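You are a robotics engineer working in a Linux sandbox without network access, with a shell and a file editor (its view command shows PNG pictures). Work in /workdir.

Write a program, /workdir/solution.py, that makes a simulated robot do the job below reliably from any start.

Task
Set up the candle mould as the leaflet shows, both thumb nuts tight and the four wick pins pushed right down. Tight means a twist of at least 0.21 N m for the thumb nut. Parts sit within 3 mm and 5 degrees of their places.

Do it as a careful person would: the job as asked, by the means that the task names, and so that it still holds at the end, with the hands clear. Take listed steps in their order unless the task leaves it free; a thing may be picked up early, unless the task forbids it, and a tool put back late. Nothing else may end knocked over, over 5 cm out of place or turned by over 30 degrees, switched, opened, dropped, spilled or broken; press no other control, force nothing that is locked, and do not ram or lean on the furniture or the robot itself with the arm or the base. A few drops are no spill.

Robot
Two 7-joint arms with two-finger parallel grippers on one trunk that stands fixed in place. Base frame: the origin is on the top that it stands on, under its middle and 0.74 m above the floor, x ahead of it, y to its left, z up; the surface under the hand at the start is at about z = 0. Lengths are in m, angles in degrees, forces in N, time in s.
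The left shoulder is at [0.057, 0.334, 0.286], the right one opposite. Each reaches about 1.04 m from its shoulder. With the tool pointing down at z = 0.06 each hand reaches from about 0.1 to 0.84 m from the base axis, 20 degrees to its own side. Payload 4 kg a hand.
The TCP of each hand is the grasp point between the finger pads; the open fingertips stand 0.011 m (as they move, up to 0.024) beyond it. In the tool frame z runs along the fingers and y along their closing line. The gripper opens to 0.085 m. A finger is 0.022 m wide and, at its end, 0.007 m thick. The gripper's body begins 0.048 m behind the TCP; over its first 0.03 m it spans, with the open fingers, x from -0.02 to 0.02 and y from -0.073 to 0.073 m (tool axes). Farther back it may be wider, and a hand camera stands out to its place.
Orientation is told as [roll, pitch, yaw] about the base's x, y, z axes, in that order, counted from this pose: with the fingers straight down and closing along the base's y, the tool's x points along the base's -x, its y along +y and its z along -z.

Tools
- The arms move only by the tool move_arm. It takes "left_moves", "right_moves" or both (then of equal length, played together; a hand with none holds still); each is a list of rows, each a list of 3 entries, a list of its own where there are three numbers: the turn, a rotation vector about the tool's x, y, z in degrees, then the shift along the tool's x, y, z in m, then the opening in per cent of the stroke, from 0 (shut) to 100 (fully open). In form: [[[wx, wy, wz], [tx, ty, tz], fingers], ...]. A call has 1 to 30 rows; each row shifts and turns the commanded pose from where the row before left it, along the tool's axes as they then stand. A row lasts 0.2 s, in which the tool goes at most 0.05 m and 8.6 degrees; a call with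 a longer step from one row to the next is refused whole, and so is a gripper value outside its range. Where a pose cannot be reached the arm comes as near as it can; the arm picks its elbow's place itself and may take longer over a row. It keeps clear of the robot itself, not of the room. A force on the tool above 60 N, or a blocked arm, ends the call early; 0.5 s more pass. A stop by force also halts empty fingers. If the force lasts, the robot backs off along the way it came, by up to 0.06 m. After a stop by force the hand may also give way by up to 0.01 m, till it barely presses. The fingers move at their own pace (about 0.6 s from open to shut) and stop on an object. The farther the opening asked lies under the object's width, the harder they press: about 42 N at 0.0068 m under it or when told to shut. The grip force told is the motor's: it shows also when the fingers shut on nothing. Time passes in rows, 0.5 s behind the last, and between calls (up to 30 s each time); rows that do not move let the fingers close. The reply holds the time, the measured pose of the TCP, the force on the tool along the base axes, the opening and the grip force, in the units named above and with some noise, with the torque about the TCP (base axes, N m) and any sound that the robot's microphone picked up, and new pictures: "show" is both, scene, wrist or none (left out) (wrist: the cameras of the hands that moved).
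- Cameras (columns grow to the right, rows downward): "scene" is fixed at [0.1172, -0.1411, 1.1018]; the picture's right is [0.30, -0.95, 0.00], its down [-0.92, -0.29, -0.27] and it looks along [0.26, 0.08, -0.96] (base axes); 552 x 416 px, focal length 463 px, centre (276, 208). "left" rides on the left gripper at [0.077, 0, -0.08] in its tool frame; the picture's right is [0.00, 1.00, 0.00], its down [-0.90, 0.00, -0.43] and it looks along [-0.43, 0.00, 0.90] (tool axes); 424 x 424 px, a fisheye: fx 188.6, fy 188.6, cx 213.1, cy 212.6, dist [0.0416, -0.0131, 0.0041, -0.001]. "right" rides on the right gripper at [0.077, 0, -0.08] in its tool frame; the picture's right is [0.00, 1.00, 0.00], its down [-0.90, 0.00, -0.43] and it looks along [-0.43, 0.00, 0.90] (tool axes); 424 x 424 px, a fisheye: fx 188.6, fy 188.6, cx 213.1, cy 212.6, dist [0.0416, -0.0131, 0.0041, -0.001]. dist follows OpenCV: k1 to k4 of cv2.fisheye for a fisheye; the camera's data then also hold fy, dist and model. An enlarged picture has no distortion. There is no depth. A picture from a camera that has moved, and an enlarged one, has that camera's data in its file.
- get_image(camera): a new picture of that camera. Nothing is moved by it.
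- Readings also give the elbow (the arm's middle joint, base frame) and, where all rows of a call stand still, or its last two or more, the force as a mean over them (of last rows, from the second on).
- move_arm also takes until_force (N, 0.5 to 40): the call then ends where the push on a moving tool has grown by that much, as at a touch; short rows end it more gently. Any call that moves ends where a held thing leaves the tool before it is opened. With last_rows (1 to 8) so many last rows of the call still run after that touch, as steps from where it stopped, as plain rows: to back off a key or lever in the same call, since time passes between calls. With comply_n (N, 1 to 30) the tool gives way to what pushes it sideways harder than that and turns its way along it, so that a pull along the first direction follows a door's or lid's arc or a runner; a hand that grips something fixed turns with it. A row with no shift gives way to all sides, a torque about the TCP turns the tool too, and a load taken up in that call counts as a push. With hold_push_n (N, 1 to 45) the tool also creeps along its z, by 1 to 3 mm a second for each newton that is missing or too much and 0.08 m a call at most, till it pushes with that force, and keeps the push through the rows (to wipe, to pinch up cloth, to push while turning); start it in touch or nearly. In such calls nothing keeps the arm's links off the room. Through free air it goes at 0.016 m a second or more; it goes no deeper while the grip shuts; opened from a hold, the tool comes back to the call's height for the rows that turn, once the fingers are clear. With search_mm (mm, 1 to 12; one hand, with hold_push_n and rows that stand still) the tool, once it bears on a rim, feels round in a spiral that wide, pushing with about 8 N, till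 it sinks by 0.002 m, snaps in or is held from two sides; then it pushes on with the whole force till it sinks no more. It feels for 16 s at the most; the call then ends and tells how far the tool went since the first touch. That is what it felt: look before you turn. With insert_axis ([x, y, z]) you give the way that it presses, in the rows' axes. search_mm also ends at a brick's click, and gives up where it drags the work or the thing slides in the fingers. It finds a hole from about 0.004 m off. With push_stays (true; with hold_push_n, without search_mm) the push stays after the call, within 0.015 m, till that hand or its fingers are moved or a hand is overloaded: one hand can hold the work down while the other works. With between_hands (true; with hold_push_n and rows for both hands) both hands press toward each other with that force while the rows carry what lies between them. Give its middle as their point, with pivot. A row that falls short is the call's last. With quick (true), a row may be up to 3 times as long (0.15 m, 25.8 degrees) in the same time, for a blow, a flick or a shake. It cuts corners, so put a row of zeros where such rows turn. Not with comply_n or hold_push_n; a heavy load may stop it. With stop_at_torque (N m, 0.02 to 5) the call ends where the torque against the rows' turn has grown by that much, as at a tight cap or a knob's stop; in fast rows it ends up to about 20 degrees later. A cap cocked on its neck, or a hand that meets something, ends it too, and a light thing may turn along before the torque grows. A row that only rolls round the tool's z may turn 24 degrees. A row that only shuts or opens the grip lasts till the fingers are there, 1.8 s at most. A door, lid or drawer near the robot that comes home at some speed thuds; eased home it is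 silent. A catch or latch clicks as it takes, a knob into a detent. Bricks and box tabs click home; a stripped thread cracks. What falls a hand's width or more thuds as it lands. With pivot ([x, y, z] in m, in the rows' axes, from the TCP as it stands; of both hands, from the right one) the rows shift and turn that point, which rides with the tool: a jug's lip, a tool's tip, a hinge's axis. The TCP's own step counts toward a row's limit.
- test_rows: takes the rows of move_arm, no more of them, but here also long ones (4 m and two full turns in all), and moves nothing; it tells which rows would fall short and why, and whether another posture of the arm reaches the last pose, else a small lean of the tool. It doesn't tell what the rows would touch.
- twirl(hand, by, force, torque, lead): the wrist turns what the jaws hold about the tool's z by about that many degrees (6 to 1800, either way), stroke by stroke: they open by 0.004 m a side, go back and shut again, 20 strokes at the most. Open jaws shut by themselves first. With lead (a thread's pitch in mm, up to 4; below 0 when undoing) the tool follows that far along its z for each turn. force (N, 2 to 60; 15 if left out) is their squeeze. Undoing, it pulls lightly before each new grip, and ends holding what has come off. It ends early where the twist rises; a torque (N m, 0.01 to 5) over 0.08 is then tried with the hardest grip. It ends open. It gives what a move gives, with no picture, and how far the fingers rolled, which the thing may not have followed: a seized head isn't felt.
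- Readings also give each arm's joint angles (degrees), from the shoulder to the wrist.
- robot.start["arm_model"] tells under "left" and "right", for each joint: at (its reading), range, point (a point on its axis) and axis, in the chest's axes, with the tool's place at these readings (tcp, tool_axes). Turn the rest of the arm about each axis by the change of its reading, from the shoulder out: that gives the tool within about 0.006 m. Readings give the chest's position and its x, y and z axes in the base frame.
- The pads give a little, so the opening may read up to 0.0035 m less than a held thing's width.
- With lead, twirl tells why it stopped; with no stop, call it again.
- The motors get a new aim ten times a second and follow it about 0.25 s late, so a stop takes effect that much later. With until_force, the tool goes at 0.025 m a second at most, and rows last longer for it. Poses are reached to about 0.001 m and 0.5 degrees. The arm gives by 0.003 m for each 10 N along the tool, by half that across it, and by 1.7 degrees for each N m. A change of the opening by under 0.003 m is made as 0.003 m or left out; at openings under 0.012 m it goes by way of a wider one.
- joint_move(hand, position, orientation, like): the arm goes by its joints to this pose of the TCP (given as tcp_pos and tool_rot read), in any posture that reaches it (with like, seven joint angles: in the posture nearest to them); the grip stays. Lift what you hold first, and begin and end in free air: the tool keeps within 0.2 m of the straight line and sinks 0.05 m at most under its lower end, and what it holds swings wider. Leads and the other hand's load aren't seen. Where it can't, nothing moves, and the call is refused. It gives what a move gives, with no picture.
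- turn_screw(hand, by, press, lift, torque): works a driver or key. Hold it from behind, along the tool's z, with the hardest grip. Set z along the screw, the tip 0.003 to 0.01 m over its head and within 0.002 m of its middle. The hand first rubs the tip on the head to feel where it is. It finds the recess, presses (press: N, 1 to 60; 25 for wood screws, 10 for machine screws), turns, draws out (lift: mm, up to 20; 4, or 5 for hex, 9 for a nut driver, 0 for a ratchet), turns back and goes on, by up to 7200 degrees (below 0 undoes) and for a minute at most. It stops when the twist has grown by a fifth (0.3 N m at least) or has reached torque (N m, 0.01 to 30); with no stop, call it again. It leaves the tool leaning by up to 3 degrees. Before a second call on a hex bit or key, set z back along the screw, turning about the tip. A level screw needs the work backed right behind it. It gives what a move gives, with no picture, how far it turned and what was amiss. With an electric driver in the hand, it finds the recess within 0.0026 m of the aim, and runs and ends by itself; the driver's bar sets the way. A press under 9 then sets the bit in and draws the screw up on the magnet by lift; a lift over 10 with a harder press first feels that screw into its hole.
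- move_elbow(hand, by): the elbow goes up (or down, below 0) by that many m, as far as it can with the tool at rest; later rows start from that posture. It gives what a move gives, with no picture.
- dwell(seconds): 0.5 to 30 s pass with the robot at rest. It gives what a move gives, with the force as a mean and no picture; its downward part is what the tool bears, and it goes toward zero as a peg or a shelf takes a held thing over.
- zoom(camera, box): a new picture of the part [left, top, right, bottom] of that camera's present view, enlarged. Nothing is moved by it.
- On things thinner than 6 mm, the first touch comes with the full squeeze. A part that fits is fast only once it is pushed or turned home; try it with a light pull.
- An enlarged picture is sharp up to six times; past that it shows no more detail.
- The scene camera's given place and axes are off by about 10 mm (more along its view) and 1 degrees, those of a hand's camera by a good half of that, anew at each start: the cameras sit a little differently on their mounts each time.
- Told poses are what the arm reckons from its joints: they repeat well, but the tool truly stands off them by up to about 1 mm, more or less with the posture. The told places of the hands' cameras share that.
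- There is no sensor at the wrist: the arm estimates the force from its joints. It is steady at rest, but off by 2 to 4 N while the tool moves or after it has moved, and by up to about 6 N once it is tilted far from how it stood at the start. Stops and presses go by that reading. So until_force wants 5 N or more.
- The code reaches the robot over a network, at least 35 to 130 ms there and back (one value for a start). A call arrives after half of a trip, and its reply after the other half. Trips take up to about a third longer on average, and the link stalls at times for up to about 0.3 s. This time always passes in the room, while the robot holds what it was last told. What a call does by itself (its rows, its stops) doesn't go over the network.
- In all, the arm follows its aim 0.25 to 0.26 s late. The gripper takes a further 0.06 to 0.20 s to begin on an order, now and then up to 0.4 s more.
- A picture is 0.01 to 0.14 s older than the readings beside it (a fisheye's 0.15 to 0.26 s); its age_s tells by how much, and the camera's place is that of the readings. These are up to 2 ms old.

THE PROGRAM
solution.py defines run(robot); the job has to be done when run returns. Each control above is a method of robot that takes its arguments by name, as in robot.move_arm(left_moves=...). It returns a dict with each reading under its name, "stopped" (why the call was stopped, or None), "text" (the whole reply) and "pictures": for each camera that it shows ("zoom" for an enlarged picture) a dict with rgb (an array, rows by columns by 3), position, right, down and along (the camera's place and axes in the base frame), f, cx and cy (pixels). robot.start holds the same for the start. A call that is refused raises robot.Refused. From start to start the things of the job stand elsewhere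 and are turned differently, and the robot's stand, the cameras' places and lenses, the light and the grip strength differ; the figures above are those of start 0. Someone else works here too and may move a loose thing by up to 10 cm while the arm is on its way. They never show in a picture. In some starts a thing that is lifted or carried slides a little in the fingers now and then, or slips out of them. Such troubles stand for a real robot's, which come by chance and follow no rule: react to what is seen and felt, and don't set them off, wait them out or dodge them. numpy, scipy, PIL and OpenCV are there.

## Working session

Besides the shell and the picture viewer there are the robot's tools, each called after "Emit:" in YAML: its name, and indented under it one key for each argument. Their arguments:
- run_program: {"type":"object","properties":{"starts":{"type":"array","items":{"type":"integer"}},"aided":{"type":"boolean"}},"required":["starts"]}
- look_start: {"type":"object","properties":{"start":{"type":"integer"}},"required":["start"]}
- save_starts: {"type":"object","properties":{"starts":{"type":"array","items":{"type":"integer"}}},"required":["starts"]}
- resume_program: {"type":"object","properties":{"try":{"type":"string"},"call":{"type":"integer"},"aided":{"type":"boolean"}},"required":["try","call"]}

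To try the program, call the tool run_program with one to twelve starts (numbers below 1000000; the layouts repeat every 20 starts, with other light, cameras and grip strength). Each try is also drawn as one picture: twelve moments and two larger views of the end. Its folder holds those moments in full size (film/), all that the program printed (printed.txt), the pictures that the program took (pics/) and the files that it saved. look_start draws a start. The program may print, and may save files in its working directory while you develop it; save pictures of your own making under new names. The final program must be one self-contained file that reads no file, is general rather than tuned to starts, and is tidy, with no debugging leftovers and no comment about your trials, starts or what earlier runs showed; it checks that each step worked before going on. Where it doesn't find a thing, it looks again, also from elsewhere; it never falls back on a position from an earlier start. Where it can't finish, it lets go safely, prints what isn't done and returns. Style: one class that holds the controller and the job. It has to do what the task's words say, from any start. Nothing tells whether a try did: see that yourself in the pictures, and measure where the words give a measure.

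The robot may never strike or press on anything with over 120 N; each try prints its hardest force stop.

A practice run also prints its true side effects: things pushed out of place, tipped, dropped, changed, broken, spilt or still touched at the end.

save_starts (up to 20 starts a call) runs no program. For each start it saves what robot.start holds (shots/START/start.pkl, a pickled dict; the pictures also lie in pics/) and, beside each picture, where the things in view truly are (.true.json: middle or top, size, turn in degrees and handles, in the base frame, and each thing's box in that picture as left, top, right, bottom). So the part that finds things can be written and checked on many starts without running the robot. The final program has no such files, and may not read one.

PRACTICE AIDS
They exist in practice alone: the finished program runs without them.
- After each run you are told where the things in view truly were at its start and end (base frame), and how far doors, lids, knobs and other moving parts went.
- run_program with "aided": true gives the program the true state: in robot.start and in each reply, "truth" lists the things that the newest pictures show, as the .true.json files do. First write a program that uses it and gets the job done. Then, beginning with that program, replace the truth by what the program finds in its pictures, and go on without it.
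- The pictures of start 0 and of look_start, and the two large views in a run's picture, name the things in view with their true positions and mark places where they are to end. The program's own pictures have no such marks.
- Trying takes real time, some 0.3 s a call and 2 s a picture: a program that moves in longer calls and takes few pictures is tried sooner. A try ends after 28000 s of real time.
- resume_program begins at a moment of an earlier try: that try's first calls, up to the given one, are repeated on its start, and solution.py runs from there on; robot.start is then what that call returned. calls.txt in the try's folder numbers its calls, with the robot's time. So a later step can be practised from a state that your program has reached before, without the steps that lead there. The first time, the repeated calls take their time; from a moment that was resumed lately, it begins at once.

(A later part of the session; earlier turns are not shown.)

```bash
cd /workdir; cat src/a_vision.py
```

```text
"""Sets up the candle mould: plugs, tubes, plate, spacers, bar, thumb nuts, wick pins.

Parts are found in the hand cameras' pictures and measured by fitting their edges.
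Every move is planned against a height map of the table. Poses are 4 x 4 matrices
in metres; the shapes of the parts and of the hand are given in millimetres.
"""
from contextlib import contextmanager, suppress
from functools import lru_cache
from itertools import product
from types import SimpleNamespace as Bag

import cv2
import numpy as np
from numpy.linalg import inv, norm
from scipy.spatial import cKDTree
from scipy.spatial.transform import Rotation

MM = 0.001
DEG = np.pi / 180
UNITS = np.repeat([MM, DEG], 3)


# ---------------------------------------------------------------- geometry

def turn(vector):
    return Rotation.from_rotvec(vector).as_matrix()


def twist(rotation):
    return Rotation.from_matrix(rotation[:3, :3]).as_rotvec()


def frame(rotation=np.eye(3), place=(0, 0, 0)):
    pose = np.eye(4)
    pose[:3, :3], pose[:3, 3] = rotation, place
    return pose


def shift(x=0.0, y=0.0, z=0.0):
    return frame(place=(x, y, z))


def spin(yaw=0.0, tilt=0.0, roll=0.0):
    return frame(Rotation.from_euler('xyz', [roll, tilt, yaw], degrees=True).as_matrix())


def apply(pose, points):
    return np.asarray(points) @ pose[:3, :3].T + pose[:3, 3]


def unit(vectors):
    return vectors / (norm(vectors, axis=-1, keepdims=True) + 1e-12)


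def lean(pose):
    """Angle between the pose's z axis and the vertical, in degrees."""
    return float(np.arccos(np.clip(pose[2, 2], -1, 1)) / DEG)


def heading(pose):
    """Turn of the pose's x axis about the vertical, in degrees."""
    return np.arctan2(pose[1, 0], pose[0, 0]) / DEG


def apart(one, other):
    """Level distance between two poses."""
    return norm(one[:2, 3] - other[:2, 3])


def at_height(pose, z):
    return shift(z=z - pose[2, 3]) @ pose


DOWN = frame(np.diag([-1.0, 1.0, -1.0]))


# ------------------------------------------------------------------ shapes

def segment(start, end):
    """Points along a straight edge, each with the edge's direction."""
    start, end = np.array(start, float), np.array(end, float)
    count = max(2, int(norm(end - start) / 1.5))
    points = start + np.outer((np.arange(count) + 0.5) / count, end - start)
    return np.hstack([points, np.tile(unit(end - start), (count, 1))])


def circle(x, z, radius):
    angle = np.linspace(0, 2 * np.pi, int(20 + 4 * radius), endpoint=False)
    cos, sin = np.cos(angle), np.sin(angle)
    return np.column_stack([x + radius * cos, radius * sin, z + 0 * cos, -sin, cos, 0 * cos])


def shape(box=None, lathe=None, holes=(), lines=(), faint=()):
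    """A box or a turned body (rows of height and radius) with turned holes along x.

    The body's edges at the faint heights show in a picture only where they are its outline.
    """
    form = Bag(lathe=None, faint=faint, holes=[(x, np.array(rows, float)) for x, rows in holes])
    edges = [segment(*line) for line in lines]
    edges += [circle(x, z, r) for x, rows in holes for z, r in rows]
    if lathe:
        form.lathe = np.array(lathe, float)
        edges += [circle(0, z, r) for z, r in lathe if z not in faint]
        box = (2 * form.lathe[:, 1].max(),) * 2 + (lathe[-1][0],)
    elif box:
        ring = [(x * box[0] / 2, y * box[1] / 2) for x, y in ((-1, -1), (1, -1), (1, 1), (-1, 1))]
        for here, before in zip(ring, ring[-1:] + ring):
            edges += [segment(here + (z,), before + (z,)) for z in (0, box[2])]
            edges.append(segment(here + (0,), here + (box[2],)))
    form.size = np.array(box or (0, 0, 0), float)
    form.bounds = form.size * [[-0.5, -0.5, 0], [0.5, 0.5, 1]]
    form.edges, form.reach = edges, norm(np.vstack(edges)[:, :3], axis=1).max()
    return form


def corners(form, pose):
    box = np.stack(np.meshgrid(*form.bounds.T), -1).reshape(-1, 3)
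    return apply(pose, box * MM)


def upside_down(kind):
    """The move that puts a part's top where its foot was."""
    return shift(z=SHAPES[kind].size[2] * MM) @ spin(0, 180)


def solid(form, points):
    """Tells which points, all within the shape's bounds, lie in its material."""
    x, y, z = np.moveaxis(points, -1, 0)
    full = (z > 0.05) & (z < form.size[2] - 0.05)
    if form.lathe is not None:
        full &= np.hypot(x, y) < np.interp(z, *form.lathe.T) - 0.1
    for middle, rows in form.holes:
        full &= (np.hypot(x - middle, y) > np.interp(z, *rows.T) + 0.1) | (z < rows[0, 0])
    return full


def pierce(bounds, pose, points, eye):
    """Where the rays from the points to the eye enter and leave each box."""
    back = inv(pose)
    start = apply(back, points) / MM
    ray = apply(back, eye) / MM - start
    reach, ray = norm(ray, axis=1), unit(ray) + 1e-9
    steps = (bounds[..., None, :] - start) / ray
    near = np.maximum(steps.min(-3).max(-1), 0.4)
    far = np.minimum(steps.max(-3).min(-1), reach)
    return start, ray, near, far


def hides(form, pose, points, eye):
    start, ray, near, far = pierce(form.bounds, pose, points, eye)
    hit = far > near
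    steps = near[hit, None] + np.outer((far - near)[hit], np.linspace(0, 1, 32) ** 1.5)
    hit[hit] = solid(form, start[hit, None] + ray[hit, None] * steps[..., None]).any(1)
    return hit


def silhouette(form, eye):
    """The side lines and faint edges of a turned body as seen from the eye (in the shape's frame)."""
    if form.lathe is None:
        return []
    lines, runs = [], np.diff(form.lathe, axis=0, prepend=0)
    for (z0, r0), (z1, r1), before, after in zip(form.lathe, form.lathe[1:], runs, runs[1:]):
        ratio = (r0 + (r1 - r0) * (eye[2] - z0) / (z1 - z0)) / (norm(eye[:2]) + 1e-9)
        if z1 - z0 > 2 and abs(ratio) < 0.95:
            for angle in np.arctan2(eye[1], eye[0]) + np.arccos(ratio) * np.array([-1, 1]):
                cos, sin = np.cos(angle), np.sin(angle)
                lines.append(segment((r0 * cos, r0 * sin, z0), (r1 * cos, r1 * sin, z1)))
        if z0 in form.faint:
            ring = circle(0, z0, r0)
            facing = [(ring[:, :2] @ eye[:2] / r0 - r0) * up - (eye[2] - z0) * out for up, out in (before, after)]
            lines.append(ring[np.prod(facing, axis=0) < 0])
    return lines


CELLS = (-90, -30, 30, 90)
RODS = (-137.5, 137.5)
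LONG = ('plate', 'bar')
REVERSIBLE = ('tube', 'spacer')
PIN_HEAD = 0.1455
SHAPES = {
    'base': shape((320, 85, 20), holes=[(x, [(12, 20.5), (18, 20.5), (20, 22.4)]) for x in CELLS]),
    'rod': shape(lathe=[(0, 4), (145.3, 4), (146.5, 2.9)]),
    'plug': shape(lathe=[(0, 18.8), (1.2, 20), (14, 20), (14.01, 16.5), (21.8, 16.7), (26, 14.3)],
                  faint=(0, 1.2, 21.8), holes=[(0, [(0, 2.1), (13, 1.8), (26, 12.2)])]),
    'tube': shape(lathe=[(0, 20), (90, 20)], holes=[(0, [(0, 17), (89.2, 17)])]),
    'plate': shape((305, 54, 13), holes=[(x, [(7.7, 15.8), (13, 20.9)]) for x in CELLS]
                   + [(x, [(11, 4.4), (13, 6.35)]) for x in RODS]),
    'spacer': shape(lathe=[(0, 10), (20, 10)], holes=[(0, [(19, 4.5), (20, 5.5)])]),
    'bar': shape((305, 20, 10), holes=[(x, [(6.5, 1.9), (10, 5.25)]) for x in CELLS]
                 + [(x, [(8, 4.5), (10, 6.5)]) for x in RODS]),
    'nut': shape(lathe=[(0, 9), (4, 9), (4.01, 15), (16, 15)], holes=[(0, [(0, 5.3), (1.2, 4.3), (16, 4.2)])]),
    'pin': shape(lathe=[(0, 1.5), (136, 1.5), (136.01, 6.8), (154.5, 6.8)]),
}


# ---------------------------------------------------------------- the hand

def fingertip(width):
    """How far the fingertips stand beyond the TCP at this opening (mm)."""
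    return np.sqrt(57.5 ** 2 - (width / 2 - 5.6) ** 2) - 33


def finger_pads(width):
    """The edges of the finger pads that the hand's own camera sees."""
    end = fingertip(width) + 0.4
    root = end - 37.4
    lines = []
    for side in (-1, 1):
        face, seam, back = (side * (width / 2 + depth) for depth in (0.05, 1.6, 6.68))
        lines += [((11, y, root + 1), (11, y, end - 6)) for y in (face, seam, back)]
        lines += [((-11, face, root + 1), (-11, face, end - 6)), ((11, seam, root), (11, back, root)),
                  ((10, face, root), (-10, face, root)), ((5, face, end), (-5, face, end))]
    return shape(lines=lines)


def finger_boxes(width):
    """Boxes round the fingers, their links and the front of the gripper's body."""
    end, half = fingertip(width), width / 2
    rows = [(11, half, half + 7, end - 38, end), (11.5, half + 7, half + 13, end - 38, end - 6)]
    levels = np.linspace(end - 38, -66, 5)
    outer = np.linspace(half + 32, 62 + width / 7, 5)
    inner = np.linspace(half, 0, 5)
    rows += [(19.5, inner[k + 1], outer[k + 1], levels[k + 1], levels[k]) for k in range(4)]
    rows += [(19.5, 0, outer[-1], -95, -66), (20, 0, 38, -80, -48)]
    return np.array([[[-x, min(side * a, side * b), z0], [x, max(side * a, side * b), z1]]
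                     for x, a, b, z0, z1 in rows for side in (-1, 1)])


@lru_cache(maxsize=32)
def hand_points(width):
    """Points on the hand's outside, in metres in the tool frame."""
    others = [[[-55, -19, -120], [-30, 19, -79]], [[30, -20, -125], [99, 20, -79]],
              [[-45, -46, -165], [80, 46, -138]]]
    points = []
    for low, high in list(finger_boxes(width)) + others:
        axes = [np.linspace(a, b, int((b - a) / 5) + 2) for a, b in zip(low, high)]
        grid = np.stack(np.meshgrid(*axes), -1).reshape(-1, 3)
        points.append(grid[((grid == low) | (grid == high)).any(1)])
    for z in np.arange(-80, -360, -8):
        radius = np.interp(-z, [80, 100, 165, 170, 280, 300], [30, 38, 38, 46, 46, 52])
        points += [circle(0, z, r)[::4, :3] for r in (radius, radius - 6)]
    return np.vstack(points) * MM


# ------------------------------------------------------------------ vision

def camera_pose(picture):
    left, _, right = np.linalg.svd(np.column_stack([picture['right'], picture['down'], picture['along']]))
    return frame(left @ right, picture['position'])


def make_view(picture, pose):
    """A picture, taken from this pose, with its colour gradients and their noise."""
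    smooth = cv2.GaussianBlur(picture['rgb'].astype(np.float32), (0, 0), 1.0)
    gx, gy = (cv2.Sobel(smooth, cv2.CV_32F, *order, scale=16) for order in ((1, 0), (0, 1)))
    noise = max(32.0, float(np.median(np.sqrt((gx ** 2 + gy ** 2).sum(2)))))
    return Bag(pose=pose, f=picture['f'], centre=np.array([picture['cx'], picture['cy']]) - 0.5, dist=None,
               rgb=np.uint8(smooth), gx=np.int16(gx), gy=np.int16(gy), noise=noise)


def project(view, points):
    ray = (points - view.pose[:3, 3]) @ view.pose[:3, :3]
    if view.dist is None:
        return view.centre + view.f * ray[..., :2] / np.maximum(ray[..., 2:], 1e-4)
    angle = np.arctan2(norm(ray[..., :2], axis=-1), ray[..., 2])
    radius = view.f * angle * np.polyval([*view.dist[::-1], 1], angle ** 2)
    return view.centre + unit(ray[..., :2]) * radius[..., None]


def sample(image, pixels):
    flat = pixels.reshape(-1, 2).astype(np.float32)
    table = np.pad(flat, ((0, 512 - len(flat) % 512), (0, 0))).reshape(-1, 512, 2)
    values = cv2.remap(image, table, None, cv2.INTER_LINEAR).reshape((-1,) + image.shape[2:])
    return values[:len(flat)].reshape(pixels.shape[:-1] + image.shape[2:])


def in_sight(view, points, screens=()):
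    """Tells which points lie in the picture and are hidden by neither hand nor screens."""
    eye, pixels = view.pose[:3, 3], project(view, points)
    seen = ((pixels > 3) & (pixels < np.array(view.rgb.shape[1::-1]) - 4)).all(1)
    if view.boxes is not None:
        _, _, near, far = pierce(view.boxes, view.tool, points[seen], eye)
        seen[seen] = (far < near).all(0)
    for form, pose in screens:
        seen[seen] = ~hides(form, pose, points[seen], eye)
    return seen


def sight(view, parts, pivot, screens=()):
    """The edge points that the parts should show in the view; a fit moves them about pivot."""
    eye, rows = view.pose[:3, 3], []
    for form, pose in parts:
        for edge in form.edges + silhouette(form, apply(inv(pose), eye) / MM):
            rows.append(np.column_stack([apply(pose, edge[:, :3] * MM), edge[:, 3:] @ pose[:3, :3].T,
                                         np.full(len(edge), len(rows))]))
    rows = np.vstack(rows)
    cells = np.column_stack([project(view, rows[:, :3]) // 4, rows[:, 6]])
    rows = rows[np.unique(cells, axis=0, return_index=True)[1]]
    rows = rows[abs((unit(eye - rows[:, :3]) * rows[:, 3:6]).sum(1)) < 0.98]
    rows = rows[in_sight(view, rows[:, :3], [*parts, *screens])]
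    back = inv(pivot)
    found = Bag(view=view, pivot=pivot, points=apply(back, rows[:, :3]), along=rows[:, 3:6] @ back[:3, :3].T)
    if len(rows) > 8:
        pixels, normal, _ = edge_pixels(found, np.eye(4))
        near = cKDTree(pixels).query(pixels, 8)[1]
        gap = abs(((pixels[near] - pixels[:, None]) * normal[:, None]).sum(2))
        parallel = abs((normal[near] * normal[:, None]).sum(2)) > 0.9
        close = norm(pixels[near] - pixels[:, None], axis=2) < 8
        clear = ~(close & parallel & (gap < 3) & (rows[near, 6] != rows[:, None, 6])).any(1)
        found.points, found.along = found.points[clear], found.along[clear]
    return found


def edge_pixels(seen, change):
    """Pixels, edge normals and the pixels' derivatives by a further shift and turn."""
    pose = seen.pivot @ change
    points = apply(pose, seen.points)
    pixels = project(seen.view, points)
    by_shift = np.stack([(project(seen.view, points + 1e-5 * axis) - pixels) / 1e-5
                         for axis in pose[:3, :3].T], -1)
    along = unit(np.einsum('nij,nj->ni', by_shift, seen.along))
    slope = np.concatenate([by_shift, np.cross(seen.points[:, None], by_shift)], -1)
    return pixels, along[:, ::-1] * [-1, 1], slope


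def find_edges(view, pixels, normal, reach):
    """Offset along each normal to the likeliest edge within reach, and its weight."""
    half = int(np.ceil(reach)) + 1
    steps = np.arange(-half, half + 1.0)
    along = normal[:, ::-1] * [1, -1]
    probes = (pixels[:, None, None] + steps[:, None, None] * normal[:, None, None]
              + np.array([[-1.5], [0], [1.5]]) * along[:, None, None])
    gx, gy = sample(view.gx, probes).mean(2), sample(view.gy, probes).mean(2)
    across, lengthwise = (norm(gx * way[:, None, :1] + gy * way[:, None, 1:], axis=2)
                          for way in (normal, along))
    before, here, after = across[:, :-2], across[:, 1:-1], across[:, 2:]
    peak = (here >= before) & (here > after) & (here > 1.6 * view.noise) & (here > 2 * lengthwise[:, 1:-1])
    best = (peak * np.sqrt(here) * np.exp(-2 * (steps[1:-1] / half) ** 2)).argmax(1)
    before, here, after, peak = (a[np.arange(len(best)), best] for a in (before, here, after, peak))
    fine = np.clip(0.5 * (before - after) / (before - 2 * here + after - 1e-9), -0.5, 0.5)
    return steps[1:-1][best] + fine, peak * here ** 2 / (here ** 2 + (3 * view.noise) ** 2)


def edge_field(view, blur):
    """The directions of the picture's sharp edges as double-angle vectors of length 0 to 1."""
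    gx, gy = (g - cv2.GaussianBlur(g, (0, 0), 5) for g in (np.float32(view.gx), np.float32(view.gy)))
    xx, yy, xy = (np.einsum('ijk,ijk->ij', a, b) for a, b in ((gx, gx), (gy, gy), (gx, gy)))
    energy = cv2.dilate(xx + yy, np.ones((5, 5))) + (2 * view.noise) ** 2
    return cv2.GaussianBlur(np.dstack([(xx - yy) / energy, 2 * xy / energy]), (0, 0), blur)


def search(sights, spans, steps):
    """Tries a grid of shifts and turns; returns the one whose edges agree best."""
    axes = [np.arange(-round(span / step), round(span / step) + 1) * step for span, step in zip(spans, steps)]
    grid = np.stack(np.meshgrid(*axes), -1).reshape(-1, 6).astype(np.float32)
    score = -1e-3 * norm(grid / steps, axis=1)
    for seen in sights:
        if len(seen.points):
            pixels, normal, slope = (np.float32(a[::len(a) // 160 + 1]) for a in edge_pixels(seen, np.eye(4)))
            blur = max(0.5, 0.5 * np.median(abs(slope[..., :3]).max((1, 2))) * steps[0])
            probes = pixels + (grid @ slope.reshape(-1, 6).T).reshape(len(grid), -1, 2)
            doubled = np.column_stack([normal[:, 0] ** 2 - normal[:, 1] ** 2, 2 * normal.prod(1)])
            score += sample(edge_field(seen.view, blur), probes).reshape(len(grid), -1) @ doubled.ravel()
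    best = grid[score.argmax()]
    return frame(turn(best[3:]), best[:3])


def fit(sights, sigmas, offset=np.eye(4), reaches=(1.5, 1.0, 0.6, 0.6)):
    """Robust fit of the edges. The pivot already lies by offset from where it was expected."""
    sights = [seen for seen in sights if len(seen.points)]
    change, prior = np.eye(4), np.asarray(sigmas, float) ** -2
    if not sights:
        return Bag(change=change, match=0.0, count=0)
    for reach in reaches:
        rows = []
        for seen in sights:
            pixels, normal, slope = edge_pixels(seen, change)
            span = max(2.0, reach * MM * np.median(norm(slope[..., :3], axis=2)))
            rows.append(np.column_stack([np.einsum('ni,nij->nj', normal, slope),
                                         *find_edges(seen.view, pixels, normal, span),
                                         np.full(len(pixels), span / 4)]))
        rows = np.vstack(rows)
        slope, (gap, weight, scale) = rows[:, :6], rows[:, 6:].T
        moved = np.concatenate([(offset @ change)[:3, 3], twist(offset @ change)])
        step = np.zeros(6)
        for widen in (3, 2, 1, 1, 1, 1):
            trust = weight / (1 + ((gap - slope @ step) / (scale * widen)) ** 2) / 4
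            step = np.linalg.solve(slope.T @ (slope * trust[:, None]) + np.diag(prior),
                                   slope.T @ (trust * gap) - prior * moved)
        change = change @ frame(turn(step[3:]), step[:3])
    good = (weight > 0) & (abs(gap - slope @ step) < 2 * scale)
    return Bag(change=change, match=good.mean(), count=int(good.sum()))


def measure(views, parts, pivot, sigmas, spans=None, screens=()):
    """Where the rigid group of parts, given in the pivot's frame, really is.

    sigmas and spans hold three shifts in mm and three turns in degrees along the pivot's axes.
    """
    def sights(pose):
        return [sight(view, [(form, pose @ place) for form, place in parts], pose, screens) for view in views]

    offset = np.eye(4)
    if spans is not None:
        size = max(max(norm(place[:3, 3]) / MM, form.reach) for form, place in parts)
        steps = max(1.0, max(spans[:3]) / 14) * np.array([1, 1, 2] + [1 / max(size, 20) / DEG] * 3)
        while (2 * np.rint(spans / steps) + 1).prod() > 30000:
            steps *= 1.1
        offset = search(sights(pivot), np.array(spans) * UNITS, steps * UNITS)
    result = fit(sights(pivot @ offset), np.array(sigmas) * UNITS, offset)
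    result.pose = pivot @ offset @ result.change
    return result


def pin_swing(views, head):
    """By how many degrees a held pin has swung about its head (given in the tool frame),
    told from how far the two flanks of its shaft reach in most of the views."""
    swings = np.linspace(-14, 14, 141)
    tips = np.array([apply(head @ spin(0, swing), (0, 0, -PIN_HEAD)) for swing in swings])
    outward = np.argsort(norm(np.subtract(*(project(views[0], apply(views[0].tool, points))
                                            for points in (tips, head[:3, 3]))), axis=1))
    across = np.add.outer(np.arange(-3, 3.1, 0.3), (-2.5, -0.9, 0.9, 2.5)) * MM
    probes = tips[outward, None, None] + across[..., None] * head[:3, 1]
    shades = np.array([sample(np.float32(view.rgb), project(view, apply(view.tool, probes))) for view in views])
    flanks = np.median(norm(shades[..., ::2, :] - shades[..., 1::2, :], axis=-1).min(-1), axis=0)
    score = np.cumsum(np.log(cv2.dilate(flanks, np.ones((1, 3))) / 10 + 1e-3).clip(-1, 0.5), axis=0)
    return swings[outward[score.max(1).argmax()]]
```

```bash
cd /workdir; cat dev/x_slip.py; cat dev/tail.py
```

```text
# forced slips at random moments, no nut twirling
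START=int(os.getcwd().split('start')[-1]); MAXREAL[0]=3000; TRIES=7; MAXSEEK[0]=16
_rng=np.random.default_rng(START); _S=[]; _due=[None]; _n={}
def _some(p,n): return (int(_rng.integers(1,n+1)),)*int(_rng.random()<p)
DROPS={'plug':_some(.2,4),'tube':_some(.4,4),'plate':(1,)*(START%2),'spacer':_some(.6,2),'bar':(1,2),'nut':(1,int(_rng.integers(3,6))),'pin':_some(.4,4)}
_ci=MouldSetter.close_in
def _close_in(s,plan):
    _ci(s,plan); k=plan.thing.kind; _n[k]=_n.get(k,0)+1
    _due[0]=s.now['time_s']+_rng.uniform(1.5,15) if _n[k] in DROPS[k] else None
MouldSetter.close_in=_close_in
def _tr(r,k):
    x=[r.get_image(camera=c) for c in ('scene',)]
    log('TRUTH',[(t['name'][-5:],np.round(np.array(t.get('centre'))*1000).tolist(),t.get('yaw'),t.get('tilt')) for y in x for t in y.get('truth',[]) if k in t['name'] or t.get('tilt',0) and t.get('tilt',0)>10])
    cv2.imwrite(f'drop{_count[0]:04d}_{k}.jpg',x[0]['pictures']['scene']['rgb'][:,:,::-1])
class _Slip(_Spy):
    def __getattr__(p,k):
        g=_Spy.__getattr__(p,k)
        if k not in('move_arm','joint_move'): return g
        def h(**kw):
            s=_S[0]; a=s.busy_arm(); raw=_Spy(p._r)
            if not a or _due[0] is None or (kw.get('hand')!=a.name and a.name+'_moves' not in kw): return g(**kw)
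            key=a.name+'_moves'; wide=min(100,(a.held.width+12)/.85)
            dur=3.5 if k=='joint_move' else len(kw[key])*.2
            f=max(0,(_due[0]-s.now['time_s'])/dur)
            if f>=1: return g(**kw)
            _due[0]=None
            if k=='joint_move':
                j0=s.joints(a); j1=np.radians(kw['like']); j=j0+(j1-j0)*f; pose=s.forward(a,j)[0]
                try: s.now.update(raw.joint_move(hand=a.name,position=pose[:3,3].tolist(),orientation=Rotation.from_matrix((pose@DOWN)[:3,:3]).as_euler('xyz',degrees=True).tolist(),like=np.degrees(j).tolist()))
                except p._r.Refused: pass
                d=(s.forward(a,j+(j1-j0)*.06)[0]-pose)[:3,3]*(1,1,0); way=s.tool(a)[:3,:3].T@d*min(1,.018/(norm(d)+1e-9))
                rows=[[[0,0,0],way.tolist(),0 if i<1 else wide] for i in range(4)]
            else:
                n=int(f*len(kw[key])); rows=[r[:2]+[r[2] if i<n else wide] for i,r in enumerate(kw[key][:n+3])]
            raw.move_arm(**{key:rows}); raw.move_arm(**{key:[[[0,0,0],[0,0,0],wide]]}); r=raw.dwell(seconds=2)
            s.now.update(r); a.opening=wide*.85
            log('DROPPED',a.held.kind,s.tool(a)[:3,3]*1000,'to seat',round(apart(s.tool(a),a.plan.put.tool)*1000)); _tr(raw,a.held.kind)
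            return dict(r,stopped='the held thing left the tool')
        return h
def _tighten(s,arm,seat): pass
MouldSetter.tighten=_tighten
MouldSetter.twirl=lambda s,arm,by,torque=0:s.fingers(arm,42)
def job(s):
    _S.append(s); s.robot=_Slip(s.robot._r); time.sleep(200*(START%3==0)); log('DROPS',DROPS)
    s.survey()
    for kind,place in STEPS:
        if (kind,place)==('tube',CELLS[0]):
            with suppress(Trouble): s.persist(s.look_ahead)
        try: s.persist(s.install,kind,place)
        except Trouble as t:
            print('FAILED',kind,t); log('FAILED',kind,t)
            if kind not in('nut','pin') or s.busy_arm(): break
            s.built.append((kind,place)); s.placed=None; s.lost=[]


# ---- development only
import pickle, time, traceback, sys, os
_count=[0]; _t0=time.time(); SAVE=True
_logf=[]
def log(*a):
    if not _logf: _logf.append(open('log.txt','w'))
    print(*a,file=_logf[0],flush=True)
np.set_printoptions(precision=1,suppress=True,linewidth=200)
def P(p): return f"{p[:3,3]*1000}{twist(p)/DEG}"
_truth={}
def _note(r):
    T=r.get('truth')
    if T is not None:
        _truth['last']=T
        for t in T:
            if 'nut' in t['name'] and not _truth.get('nut'): _truth['nut']=1; log('NUT',t)
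def _logcall(control,kw,r):
    a=kw.get('hand') or ('left' if 'left_moves' in kw else 'right' if 'right_moves' in kw else None)
    if a:
        extra=[l for l in r['text'].split('\n') if not l.startswith(('left','right','chest','time_s','stopped','truth','stops so'))]
        opts=' '.join(f'{k[:5]}={v}' for k,v in kw.items() if k not in('left_moves','right_moves','hand','position','orientation','like'))
        log(f"      #{_count[0]} t{r['time_s']:.0f} {control[:5]} {a[0]} {opts} {np.array(r[a+'_tcp_pos'])*1000} {np.array(r[a+'_tool_rot'])} F{np.array(r[a+'_force'])} T{np.round(np.array(r[a+'_wrist_torque'])*100).astype(int)} w{r[a+'_width']*1000:.1f} g{r[a+'_gripper_force']:.0f}",(r['stopped'] or '').replace('the force on the tool changed by as much as was asked','TOUCH').split('; the commanded')[0][:130],*[e[:400] for e in extra])
class _Spy:
    def __init__(s,r): s._r=r
    def __getattr__(s,k):
        f=getattr(s._r,k)
        if k in('start','Refused'): return f
        def g(**kw):
            if time.time()-_t0>MAXREAL[0]: raise SystemExit('real time is up')
            try: r=f(**kw)
            except Exception as e: log('      REFUSED',k,str(e)[:300]); raise
            _count[0]+=1; _note(r); _logcall(k,kw,r)
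            if k in('zoom','get_image'):
                for p in r['pictures'].values(): _truth['pic']=p
            return r
        return g
MAXREAL=[9000]
_view=MouldSetter.view
def _v(self,*a,**k):
    v=_view(self,*a,**k); v.n=_count[0]; v.pic=_truth['pic']; return v
MouldSetter.view=_v
_chart=MouldSetter.chart; _mc=make_chart; _raw=[]
def make_chart(whole,tiles,limbs):
    _raw.append(([dict(pic=v.pic,pose=v.pose,tool=v.tool,boxes=v.boxes,dist=v.dist) for v in [whole]+tiles],limbs))
    if SAVE: pickle.dump(_raw[-1],open(f'chart{_count[0]:04d}.pkl','wb'))
    _raw.clear(); return _mc(whole,tiles,limbs)
_measure=measure; _quiet=[0]
def _pack(views): return [dict(pic=v.pic,pose=v.pose,tool=v.tool,boxes=v.boxes,dist=v.dist) for v in views]
def _kind(f): return [k for k in SHAPES if SHAPES[k] is f][0]
def _draw(views,parts,screens,name):
    ims=[]
    for v in views:
        im=((v.rgb[:,:,::-1]/255.)**.7*255).astype(np.uint8).copy()
        s=parts and sight(v,parts,parts[0][1],screens)
        if s and len(s.points):
            uv,n,_=edge_pixels(s,np.eye(4)); off,w=find_edges(v,uv,n,2.)
            for u,o,ww in zip(uv,off,w): cv2.circle(im,tuple(int(a) for a in u*16),8,(0,255,0) if ww>0 and abs(o)<1.3 else (0,0,255),-1,cv2.LINE_AA,4)
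        ims.append(im)
    cv2.imwrite(name,np.hstack(ims))
def measure(views,parts,pivot,sigmas,spans=None,screens=()):
    r=_measure(views,parts,pivot,sigmas,spans,screens)
    if not _quiet[0]:
        who=sys._getframe(1).f_code.co_name.replace('<genexpr>','locate_base')
        log(f"    fit {who} {_kind(parts[0][0])} #{views[0].n} {P(inv(pivot)@r.pose)} m{r.match:.2f} n{r.count}")
        if SAVE and _truth.get('drawn')!=views[0].n:
            _truth['drawn']=views[0].n
            _draw(views,[(f,r.pose@p) for f,p in parts],screens,f'f{views[0].n:04d}.jpg')
            if r.match<.7 or who=='inspect': pickle.dump((_pack(views),[(_kind(f),p) for f,p in parts],pivot,r.pose,[(_kind(f),p) for f,p in screens]),open(f'f{views[0].n:04d}.pkl','wb'))
    return r
_identify=identify
def identify(view,kind,place,floor,screens):
    views=[view]
    _quiet[0]+=1; t=time.process_time()
    try: b=_identify(view,kind,place,floor,screens)
    finally: _quiet[0]-=1
    log(f'    identify {kind} #{views[0].n} at {place*1000} floor {floor*1000:.0f} cpu {time.process_time()-t:.0f}',b and f'{hub(b)[:3,3]*1000} lean {lean(b.pose):.0f} askew {b.askew} m{b.match:.2f} n{b.count}')
    _draw(views,b and [(SHAPES[kind],b.pose)],screens,f'i{views[0].n:04d}.jpg')
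    pickle.dump((_pack(views),kind,place,[(_kind(f),p) for f,p in screens],_truth.get('last'),floor),open(f'i{views[0].n:04d}.pkl','wb'))
    return b
_tri=triangulate
def triangulate(views,thing,screens):
    p0=thing.pose.copy(); _truth['drawn']=views[0].n; ok=_tri(views,thing,screens)
    log(f'    triangulate {thing.kind} #{views[0].n} {ok} {hub(thing)[:3,3]*1000} lean {lean(thing.pose):.0f}')
    _draw(views,[(SHAPES[thing.kind],thing.pose)],screens,f't{views[0].n:04d}.jpg')
    pickle.dump((_pack(views),thing.kind,p0,[(_kind(f),p) for f,p in screens],_truth.get('last')),open(f't{views[0].n:04d}.pkl','wb')); return ok
_ps=pin_swing
def pin_swing(views,head):
    r=_ps(views,head); view=views[-1]; log(f'    pin_swing #{view.n} {r:.1f} singles',*[round(float(_ps([v],head)),1) for v in views]); pickle.dump((_pack(views),head),open(f'p{view.n:04d}.pkl','wb')); head=view.tool@head
    im=view.rgb[:,:,::-1].copy(); cv2.circle(im,tuple(int(x) for x in project(view,apply(head@spin(0,r),(0,0,-PIN_HEAD)))),6,(0,0,255),1); cv2.imwrite(f'p{view.n:04d}.jpg',im)
    return r
def _wrap(name,show=None,quiet=False):
    f=getattr(MouldSetter,name)
    def g(self,*a,**k):
        t=time.process_time(); _quiet[0]+=quiet
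        try: r=f(self,*a,**k)
        except Exception as e:
            log(f'!! {name}: {type(e).__name__} {e}' if type(e) is RuntimeError else traceback.format_exc()); raise
        finally: _quiet[0]-=quiet
        if show:
            try: log(f'  {name} {time.process_time()-t:.0f}s',show(self,r,*a))
            except Exception: log(traceback.format_exc())
        return r
    setattr(MouldSetter,name,g)
def _state(s):
    d={k:v for k,v in s.__dict__.items() if k not in('robot','now','arms','failed')}
    d.update(clutter=s.clutter.astype(np.float16),arms=[(a.mount,a.parked,a.opening,a.held) for a in s.arms],now={k:v for k,v in s.now.items() if k not in('pictures','truth')})
    pickle.dump(d,open(f'state{_count[0]:04d}.pkl','wb'))
def _plan(p): return f"{p.arm.name} DRAG {p.thing.kind} cost {p.cost} {P(p.pick.tool)} by {p.slide[:3,3]*1000}" if p and p.hold is None else p and f"{p.arm.name} cost {p.cost:.1f} pick {p.pick.cost:.1f} put {p.put.cost:.1f} w{p.hold.width} tilt {p.tilt} {p.thing.kind} at {p.thing.pose[:3,3]*1000} lean {lean(p.thing.pose):.0f}"+(f" SPOT {p.spot[:2,3]*1000} lean {lean(p.spot):.0f}" if p.spot is not None else '')
def _things(s): return ' '.join(f"{t.kind[:3]}{hub(t)[:2,3]*1000}{getattr(t,'evidence',0):.2f}"+'*'*t.askew for t in s.loose)
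_wrap('take_stock',lambda s,r,c:f"{len(c)} charts base {s.base is not None and P(s.base)} "+_things(s))
_wrap('first_look',lambda s,r:P(s.bench))
_wrap('calibrate',lambda s,r,a:f'{r} {P(a.mount)}')
_wrap('choose',lambda s,r,*a:_plan(r))
for _n in ('fetch','aim','press','tighten','take','go_over','set_down','survey','locate_base','persist','travel','withdraw'): _wrap(_n)
_wrap('seek',lambda s,r,k,near:f'{k} {near[:3,3]*1000} missing {k!="base" and s.missing(k)}')
_wrap('suspects',lambda s,r,c,k,a:f'{k} {a} '+' '.join(str(np.rint(p[:3,3]*1000).astype(int))+f'{lean(p):.0f}' for p in r[:10]))
_wrap('look_ahead',lambda s,r:''); _wrap('plan_drag',lambda s,r,t:_plan(r)); _wrap('check_hold')
_wrap('twirl',lambda s,r,a,*b:f'{b} {r}')
_wrap('inspect',lambda s,r,a,k,seat:f'{k} {r is not None and P(inv(s.base@seat)@r)}')
_wrap('lower',lambda s,r,a,goal,d:a.held.kind+P(inv(goal)@s.tool(a)@a.held.in_hand))
_wrap('line_up',lambda s,r,a,goal,d:f'{a.held.kind} {s.offsets(a,goal).ravel()}')
_wrap('engage',lambda s,r,a,seat:f'{a.held.kind} nudge {P(inv(s.base@seat)@r)} at {s.offsets(a,r).ravel()}')
_wrap('find_base',lambda s,r,c:f'{r} {s.base is not None and P(s.base)}')
_wrap('install',lambda s,r,k,x:(_state(s),f'=========== {k} {x} done at call {_count[0]}, t {s.now["time_s"]:.0f}, real {time.time()-_t0:.0f} cpu {time.process_time():.0f}')[1])
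def _hush(f):
    def g(*a,**k):
        _quiet[0]+=1
        try: return f(*a,**k)
        finally: _quiet[0]-=1
    return g
confirm=_hush(confirm); find_furniture=_hush(find_furniture)
import ctypes,gc
def _trim(): gc.collect(); ctypes.CDLL('libc.so.6').malloc_trim(0)
_sv=MouldSetter.survey
def _survey(s,*a):
    r=_sv(s,*a); _state(s); _trim(); return r
MouldSetter.survey=_survey
_sk=MouldSetter.seek; MAXSEEK=[14]
def _seek(s,*a):
    _truth['sk']=_truth.get('sk',0)+1; _state(s); log('  SEEK',a[0],a[1][:3,3]*1000)
    if _truth['sk']>MAXSEEK[0]: raise SystemExit('too many seeks')
    try: return _sk(s,*a)
    finally: _trim()
MouldSetter.seek=_seek
def restore(robot,f):
    s=MouldSetter.__new__(MouldSetter); d=pickle.load(open(f,'rb')); st=pickle.load(open(os.path.dirname(f)+'/start.pkl','rb'))
    class R: start=st
    s.__init__(R); s.robot=_Spy(robot); d.pop('now'); s.now.update(robot.start)
    for a,x in zip(s.arms,d.pop('arms')): a.mount,a.parked,a.opening,a.held=x
    s.__dict__.update(d); s.clutter=s.clutter.astype(np.float32); _count[0]=int(f[-8:-4]); pickle.dump(st,open('start.pkl','wb')); return s
def job(s): s.work()
def run(robot):
    pickle.dump({k:v for k,v in robot.start.items()},open('start.pkl','wb'))
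    s=MouldSetter(_Spy(robot))
    try: job(s)
    except BaseException: log(traceback.format_exc()); print(traceback.format_exc()[-400:])
    import resource
    print('built',len(s.built),'MB',resource.getrusage(resource.RUSAGE_SELF).ru_maxrss//1024); _state(s)
```

```bash
cd /workdir; sed -n 690,1300p runs/028_start266/log.txt | grep -E "pin_swing|line_up|engage|lower|!!|=====|choose|fit look_in_hand|fit inspect|fit locate_base" | cut -c1-170 | head -150
```

```text
  line_up 0s pin [ -0.5  -0.4 137.4]
    fit look_in_hand pin #685 [-0.  -0.   0.2][-0.1  0.   0. ] m0.72 n96
    pin_swing #692 -2.2 singles -2.2 3.2 -2.2
    fit look_in_hand pin #694 [-0.  -0.  -0.5][-0.3  0.  -0. ] m0.67 n88
  line_up 0s pin [  1.   -0.4 138.3]
    fit look_in_hand pin #701 [-0.  -0.   2.8][0.2 0.  0. ] m0.67 n90
    pin_swing #708 5.8 singles 9.0 -0.6 5.2
    fit look_in_hand pin #710 [-0.   0.1 -0.4][0.9 0.  0. ] m0.78 n109
  line_up 0s pin [  0.1  -0.2 137.4]
    fit look_in_hand pin #716 [-0.  -0.1 -0.1][ 0.8  0.  -0. ] m0.81 n113
  engage 1s pin nudge [ 1.4 -3.4  0. ][0. 0. 0.] at [  2.8  -0.1 123.2]
    fit look_in_hand pin #719 [-0.  -0.1  0. ][-0.2  0.   0. ] m0.65 n36
  lower 0s pin[ 0.2 -0.7 -0.1][-0.2 -0.1 -0. ]
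    fit inspect pin #723 [ 0.   0.3 -6.5][ 0.  0. -0.] m0.88 n63
  install 4s =========== pin -90 done at call 729, t 1411, real 2810 cpu 56
  choose 1s right cost 0.3 pick 0.0 put 0.0 w14 tilt 0 pin at [ 441.7 -142.3    6. ] lean 0
    fit look_in_hand pin #743 [-0.   0.2  0.2][-0.9  0.  -0. ] m0.61 n92
    fit locate_base base #744 [ 0.7  0.1 -0.1][ 0.  -0.  -0.1] m0.86 n900
    fit locate_base base #744 [ 0.7  0.1 -0.1][ 0.  -0.  -0.1] m0.86 n915
    pin_swing #751 -3.6 singles -1.6 -4.6 -3.6
    fit look_in_hand pin #753 [-0.   0.1  0.3][-0.3  0.   0. ] m0.69 n97
  line_up 0s pin [ -0.2  -0.  137.4]
    fit look_in_hand pin #758 [-0.  -0.   0.1][-0.2  0.  -0. ] m0.66 n92
    pin_swing #765 -2.6 singles 3.2 -4.0 -2.6
    fit look_in_hand pin #767 [-0.  -0.  -1.4][-0.2  0.  -0. ] m0.67 n91
  line_up 0s pin [  0.3   0.2 138.1]
    fit look_in_hand pin #773 [-0.   0.   0.2][ 0.  0. -0.] m0.69 n98
    pin_swing #780 3.4 singles 2.0 3.6 -1.4
    fit look_in_hand pin #782 [-0.   0.   1.3][ 0.5  0.  -0. ] m0.65 n91
  line_up 0s pin [  0.4   0.3 137.6]
    fit look_in_hand pin #789 [-0.   0.   0.1][ 0.1  0.  -0. ] m0.66 n94
    pin_swing #796 -2.8 singles 2.0 -3.6 -2.8
    fit look_in_hand pin #798 [-0.   0.   0.3][-0.3  0.  -0. ] m0.67 n91
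  line_up 0s pin [ -1.   -0.1 137.5]
    fit look_in_hand pin #805 [-0.   0.   0.2][-0.4  0.  -0. ] m0.62 n90
    pin_swing #812 5.2 singles 8.4 -1.0 4.4
    fit look_in_hand pin #814 [-0.  -0.  -0.4][ 0.8  0.  -0. ] m0.70 n104
  line_up 0s pin [ -0.4   0.1 138.4]
    fit look_in_hand pin #819 [-0. -0. -0.][1. 0. 0.] m0.71 n100
  engage 1s pin nudge [-1.4 -3.1  0. ][ 0.  0. -0.] at [  2.3   1.3 123.6]
    fit look_in_hand pin #822 [-0.   0.   0.1][-0.1  0.   0. ] m0.64 n36
  lower 0s pin[ 0.2 -0.5  0.2][-0.1  0.2  0.3]
    fit inspect pin #826 [-0.4  0.1 -7.6][-0. -0. -0.] m0.81 n60
  install 3s =========== pin -30 done at call 832, t 1522, real 3059 cpu 59
  choose 0s right cost 0.4 pick 0.0 put 0.0 w14 tilt 0 pin at [ 441.7 -181.1    6. ] lean 0
    fit look_in_hand pin #846 [0.  0.2 0. ][-0.6  0.  -0. ] m0.75 n115
    fit locate_base base #847 [ 0.  -0.5 -0.2][-0.  -0.   0.1] m0.82 n1062
    fit locate_base base #847 [ 0.  -0.5 -0.2][-0.  -0.   0.1] m0.81 n1070
    pin_swing #854 -4.2 singles -0.8 -3.6 -2.0
    fit look_in_hand pin #856 [-0.   0.1  0.3][-0.5  0.  -0. ] m0.65 n94
  line_up 0s pin [  1.2  -0.4 138.6]
    fit look_in_hand pin #863 [-0.  -0.  -0.2][ 0.8  0.  -0. ] m0.68 n98
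    pin_swing #870 -4.0 singles -2.8 -3.8 -1.8
    fit look_in_hand pin #872 [-0.  -0.1  0.4][-0.5  0.   0. ] m0.61 n86
  line_up 0s pin [  0.4   0.3 137.6]
    fit look_in_hand pin #879 [-0.  -0.1 -1.9][ 0.1  0.  -0. ] m0.66 n90
    pin_swing #886 4.2 singles 4.6 4.2 1.4
    fit look_in_hand pin #888 [-0.   0.1  1.4][ 0.5  0.  -0. ] m0.67 n96
  line_up 0s pin [  0.4  -0.1 138.6]
    fit look_in_hand pin #895 [-0.  -0.1 -0.1][-0.  0. -0.] m0.74 n107
    pin_swing #902 -4.0 singles -2.2 -0.8 -3.8
    fit look_in_hand pin #904 [0.  0.  0.5][-0.5 -0.   0. ] m0.61 n86
  line_up 0s pin [ -0.1  -0.  137.7]
    fit look_in_hand pin #908 [-0.  -0.1 -1.6][-0.  0.  0.] m0.66 n87
    pin_swing #915 -3.0 singles -3.8 -0.4 -2.2
    fit look_in_hand pin #917 [-0.  -0.  -0.7][-0.5  0.   0. ] m0.74 n94
  line_up 0s pin [ -0.3   0.1 137.4]
    fit look_in_hand pin #921 [0.  0.1 2.8][0. 0. 0.] m0.62 n81
    pin_swing #928 -1.6 singles -1.2 -1.6 0.6
    fit look_in_hand pin #930 [-0.  -0.1 -3.4][-0.2  0.  -0. ] m0.62 n81
  line_up 0s pin [ -0.1   0.  138. ]
    fit look_in_hand pin #934 [0.  0.1 3.6][-0.  0.  0.] m0.53 n69
    pin_swing #941 1.8 singles 2.2 5.2 1.2
    fit look_in_hand pin #943 [-0.  -0.  -2.8][0.3 0.  0. ] m0.63 n81
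  line_up 0s pin [ -0.1  -0.6 138. ]
    fit look_in_hand pin #949 [0.  0.1 2.7][-0.1  0.   0. ] m0.65 n86
    pin_swing #956 -3.6 singles -3.6 -1.8 -1.2
    fit look_in_hand pin #958 [-0.  -0.1 -4.1][-0.5  0.   0. ] m0.61 n75
  line_up 0s pin [ -1.   -0.2 138.1]
    fit look_in_hand pin #964 [-0.  -0.  -0.2][-0.  0. -0.] m0.73 n91
  engage 2s pin nudge [ 9.6  0.4 -0. ][ 0.  0. -0.] at [ -0.6   0.3 122.7]
    fit look_in_hand pin #966 [-0. -0.  0.][0.1 0.  0. ] m0.61 n68
    fit look_in_hand pin #968 [0.  0.1 4.8][0.2 0.  0. ] m0.61 n73
    fit look_in_hand pin #971 [-0.  -0.1 -0.1][0.3 0.  0. ] m0.56 n61
    fit look_in_hand pin #974 [-0.  -0.1 -3.7][0.3 0.  0. ] m0.69 n76
!! lower: RuntimeError the pin sticks above its seat
!! install: RuntimeError the pin sticks above its seat
    fit look_in_hand pin #980 [-0.  0. -0.][-0.3  0.   0. ] m0.50 n63
    fit locate_base base #981 [-0.9  0.3  0.1][ 0.  -0.  -0.1] m0.83 n1362
    fit locate_base base #981 [-0.9  0.3  0. ][ 0.  -0.  -0.1] m0.83 n1348
    pin_swing #988 6.4 singles 6.2 14.0 6.6
    fit look_in_hand pin #990 [-0.   0.1  3.1][ 0.8  0.  -0. ] m0.68 n96
  line_up 0s pin [ -1.1   0.3 137.7]
    fit look_in_hand pin #997 [-0.  -0.   0.2][ 0.2  0.  -0. ] m0.68 n92
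    pin_swing #1004 -1.8 singles -2.0 -1.0 -1.6
    fit look_in_hand pin #1006 [-0.  -0.  -2.2][-0.4  0.   0. ] m0.74 n98
  line_up 0s pin [  0.7   0.1 138.4]
    fit look_in_hand pin #1013 [-0.   0.   0.1][-0.3  0.  -0. ] m0.74 n99
    pin_swing #1020 -1.8 singles 8.4 -1.8 -1.8
    fit look_in_hand pin #1022 [-0.   0.   2.7][-0.2  0.  -0. ] m0.62 n84
  line_up 0s pin [  0.   -0.1 138.2]
    fit look_in_hand pin #1026 [-0.   0.1  0.5][-0.2  0.  -0. ] m0.67 n87
    pin_swing #1033 4.8 singles 8.8 4.8 4.8
    fit look_in_hand pin #1035 [-0. -0. -2.][0.6 0.  0. ] m0.76 n103
  line_up 0s pin [  0.3   0.1 138.1]
    fit look_in_hand pin #1040 [-0.   0.   0.1][ 0.1  0.  -0. ] m0.76 n106
    pin_swing #1047 -1.2 singles -1.2 1.4 -1.2
    fit look_in_hand pin #1049 [-0.   0.1 -0.2][-0.3  0.  -0. ] m0.75 n104
  line_up 0s pin [  0.4  -0.1 138.2]
    fit look_in_hand pin #1053 [0.  0.1 2.4][-0.3  0.   0. ] m0.70 n98
    pin_swing #1060 -1.2 singles -1.6 5.4 -1.2
    fit look_in_hand pin #1062 [-0.  -0.1 -2.7][-0.2  0.   0. ] m0.74 n102
  line_up 0s pin [  0.6   0.4 138.7]
    fit look_in_hand pin #1069 [0.  0.1 2.9][-0.3  0.   0. ] m0.64 n88
    pin_swing #1076 3.2 singles 6.0 3.0 -1.0
    fit look_in_hand pin #1078 [-0.  -0.  -1.8][ 0.5  0.  -0. ] m0.75 n100
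  line_up 0s pin [  0.2   0.8 137.8]
    fit look_in_hand pin #1085 [-0. -0.  0.][0.2 0.  0. ] m0.74 n103
    pin_swing #1092 5.6 singles 9.6 1.6 5.6
    fit look_in_hand pin #1094 [-0.   0.1  1.1][ 0.7  0.  -0. ] m0.80 n117
  line_up 0s pin [ -0.    0.5 137.6]
    fit look_in_hand pin #1099 [-0.  -0.1  0.1][0.1 0.  0. ] m0.82 n122
    pin_swing #1106 -2.8 singles -1.0 -2.8 -2.8
    fit look_in_hand pin #1108 [-0.   0.   0.3][-0.4  0.  -0. ] m0.70 n102
  line_up 0s pin [ -0.4   0.1 137.7]
    fit look_in_hand pin #1113 [-0.   0.  -0.1][-0.3  0.   0. ] m0.70 n98
  engage 2s pin nudge [12.8 -0.9  0. ][0. 0. 0.] at [  0.3  -0.7 123.6]
    fit look_in_hand pin #1115 [-0.   0.1  0. ][-0.3  0.  -0. ] m0.47 n34
    fit look_in_hand pin #1117 [-0.   0.   0.2][-0.1  0.  -0. ] m0.51 n36
    fit look_in_hand pin #1120 [-0.   0.   0.2][0. 0. 0.] m0.40 n28
    fit look_in_hand pin #1123 [-0.   0.   0.4][-0.1  0.  -0. ] m0.41 n27
!! lower: RuntimeError the pin sticks above its seat
!! install: RuntimeError the pin sticks above its seat
    fit look_in_hand pin #1129 [-0.  -0.1 -0.8][ 0.3 -0.  -0. ] m0.81 n112
    fit locate_base base #1130 [-0.1  0.2  0.2][ 0. -0.  0.] m0.83 n1366
    fit locate_base base #1130 [-0.1  0.2  0.2][ 0. -0.  0.] m0.83 n1366
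    pin_swing #1137 -1.8 singles -2.0 0.4 -2.6
    fit look_in_hand pin #1139 [-0.  -0.1  0. ][-0.1  0.  -0. ] m0.80 n117
  line_up 0s pin [ -0.5  -1.  138. ]
    fit look_in_hand pin #1146 [-0.  -0.   0.4][ 0.6  0.  -0. ] m0.72 n104
    pin_swing #1153 -2.0 singles -2.2 0.8 6.0
    fit look_in_hand pin #1155 [-0.  -0.   0.2][-0.3  0.   0. ] m0.70 n98
  line_up 0s pin [  0.3   0.8 137.9]
    fit look_in_hand pin #1162 [-0.   0.   0.2][-0.1  0.   0. ] m0.68 n97
    pin_swing #1169 -2.0 singles -2.2 4.2 -2.0
    fit look_in_hand pin #1171 [-0.   0.   0.2][-0.3  0.   0. ] m0.66 n88
  line_up 0s pin [  0.5  -0.8 138.1]
    fit look_in_hand pin #1178 [-0.   0.1  0.4][-0.3  0.   0. ] m0.66 n88
    pin_swing #1185 2.6 singles 9.0 3.2 7.6
    fit look_in_hand pin #1187 [-0.   0.1 -1.8][ 0.3  0.  -0. ] m0.70 n98
```

```bash
cd /workdir; grep -n "SEATS\s*=" -A22 src/*.py | head -60; grep -n "GRIPS\s*=" -A22 src/*.py | head -50
```

```text
src/c_control.py:27:SEATS = {
src/c_control.py-28-    'plug': Bag(places=CELLS, height=12, entry=8, probe=6, play=2.5, scatter=(1.5, 1.5, 0)),
src/c_control.py-29-    'tube': Bag(places=CELLS, height=26, entry=12, probe=6, play=3, scatter=(1.8, 1.5, 0)),
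src/c_control.py-30-    'plate': Bag(places=(0,), height=111, entry=55.5, probe=8, play=1.5, scatter=(0.9, 0.9, 0.2)),
src/c_control.py-31-    'spacer': Bag(places=RODS, height=124, entry=42.5, probe=6, play=1.8, scatter=(1.2, 1.2, 0)),
src/c_control.py-32-    'bar': Bag(places=(0,), height=144, entry=22.5, probe=8, play=1.5, scatter=(0.9, 0.9, 0.2)),
src/c_control.py-33-    'nut': Bag(places=RODS, height=154, entry=12.5, probe=6, play=1.5, scatter=(1.2, 1.2, 0)),
src/c_control.py-34-    'pin': Bag(places=CELLS, height=19, entry=135, probe=11, play=3.2, scatter=(2.2, 1.2, 0)),
src/c_control.py-35-}
src/c_control.py-36-# How far above their seats parts stand till they are screwed or pressed down (mm).
src/c_control.py-37-PROUD = {'nut': 6, 'pin': 7}
src/c_control.py-38-STEPS = [(kind, place) for kind, seat in SEATS.items() for place in seat.places]
src/c_control.py-39-# How far round a part the stand that it comes on may reach, and how high it is at most (m).
src/c_control.py-40-STANDS = {'pin': (0.05, 0.07), 'plate': (0.16, 0.02), 'bar': (0.12, 0.02)}
src/c_control.py-41-
src/c_control.py-42-
src/c_control.py-43-def seat_pose(kind, place):
src/c_control.py-44-    return shift(place * MM, 0, SEATS[kind].height * MM)
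src/c_control.py-45-
src/c_control.py-46-
src/c_control.py-47-def mouths(kind):
src/c_control.py-48-    """The points of a part that have to find their way on to or into the mould."""
src/c_control.py-49-    return np.outer(RODS if kind in LONG else (0,), (MM, 0, 0))
src/c_control.py:87:GRIPS = {
src/c_control.py-88-    'plug': [grip(33, 15), grip(40, 3, seats=False), grip(40, 3, (15, 30, 45, 60), aside=6, seats=False),
src/c_control.py-89-             grip(40, 9, (30, 45, 60), aside=6, seats=False, flipped=True), side_grip(40, 7, 7)],
src/c_control.py-90-    'tube': [grip(40, 62, (0, 15, 30)), grip(40, 55, (45, 60, 75), aside=6), side_grip(40, 45, 7)],
src/c_control.py-91-    'plate': [grip(54, 2.5, (0, 10, 20, 30), (0, 6))],
src/c_control.py-92-    'spacer': [grip(20, 4, (0, 15)), grip(20, 3, (30, 45, 60), aside=3),
src/c_control.py-93-               side_grip(20, 10, 4), side_grip(20, 10, 4, by_ends=True)],
src/c_control.py-94-    'bar': [grip(20, 1, (0, 10, 20), (0, 7, 14, 21))],
src/c_control.py-95-    'nut': [grip(30, 5), grip(30, 2, (15, 30, 45, 60), aside=6, seats=False),
src/c_control.py-96-            grip(30, 2, (30, 45, 60), aside=6, seats=False, flipped=True),
src/c_control.py-97-            side_grip(30, 10, 6), side_grip(16, 8, 8, by_ends=True)],
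src/c_control.py-98-    'pin': [grip(14, 138, (0, 15)), grip(14, 135, (60, 75), aside=3), side_grip(14, 145, 3.5),
src/c_control.py-99-            side_grip(3, 110, 2.5), side_grip(3, 70, 2), side_grip(3, 35, 1.5)],
src/c_control.py-100-}
src/c_control.py-101-# How far along and across them (mm) the long parts may be pressed to drag them, and how: the plate in a hole.
src/c_control.py-102-DRAGS = {'plate': ((CELLS[-1],), (0,), grip(0, 4, (0, 15))),
src/c_control.py-103-         'bar': ((125, 0), (0, 7), grip(0, 13.5, (0, 15, 25, 30, 35), aside=11))}
src/c_control.py-104-
src/c_control.py-105-
src/c_control.py-106-# What is raised when a step didn't work, but may on another try.
src/c_control.py-107-Trouble = RuntimeError
src/c_control.py-108-
src/c_control.py-109-
```

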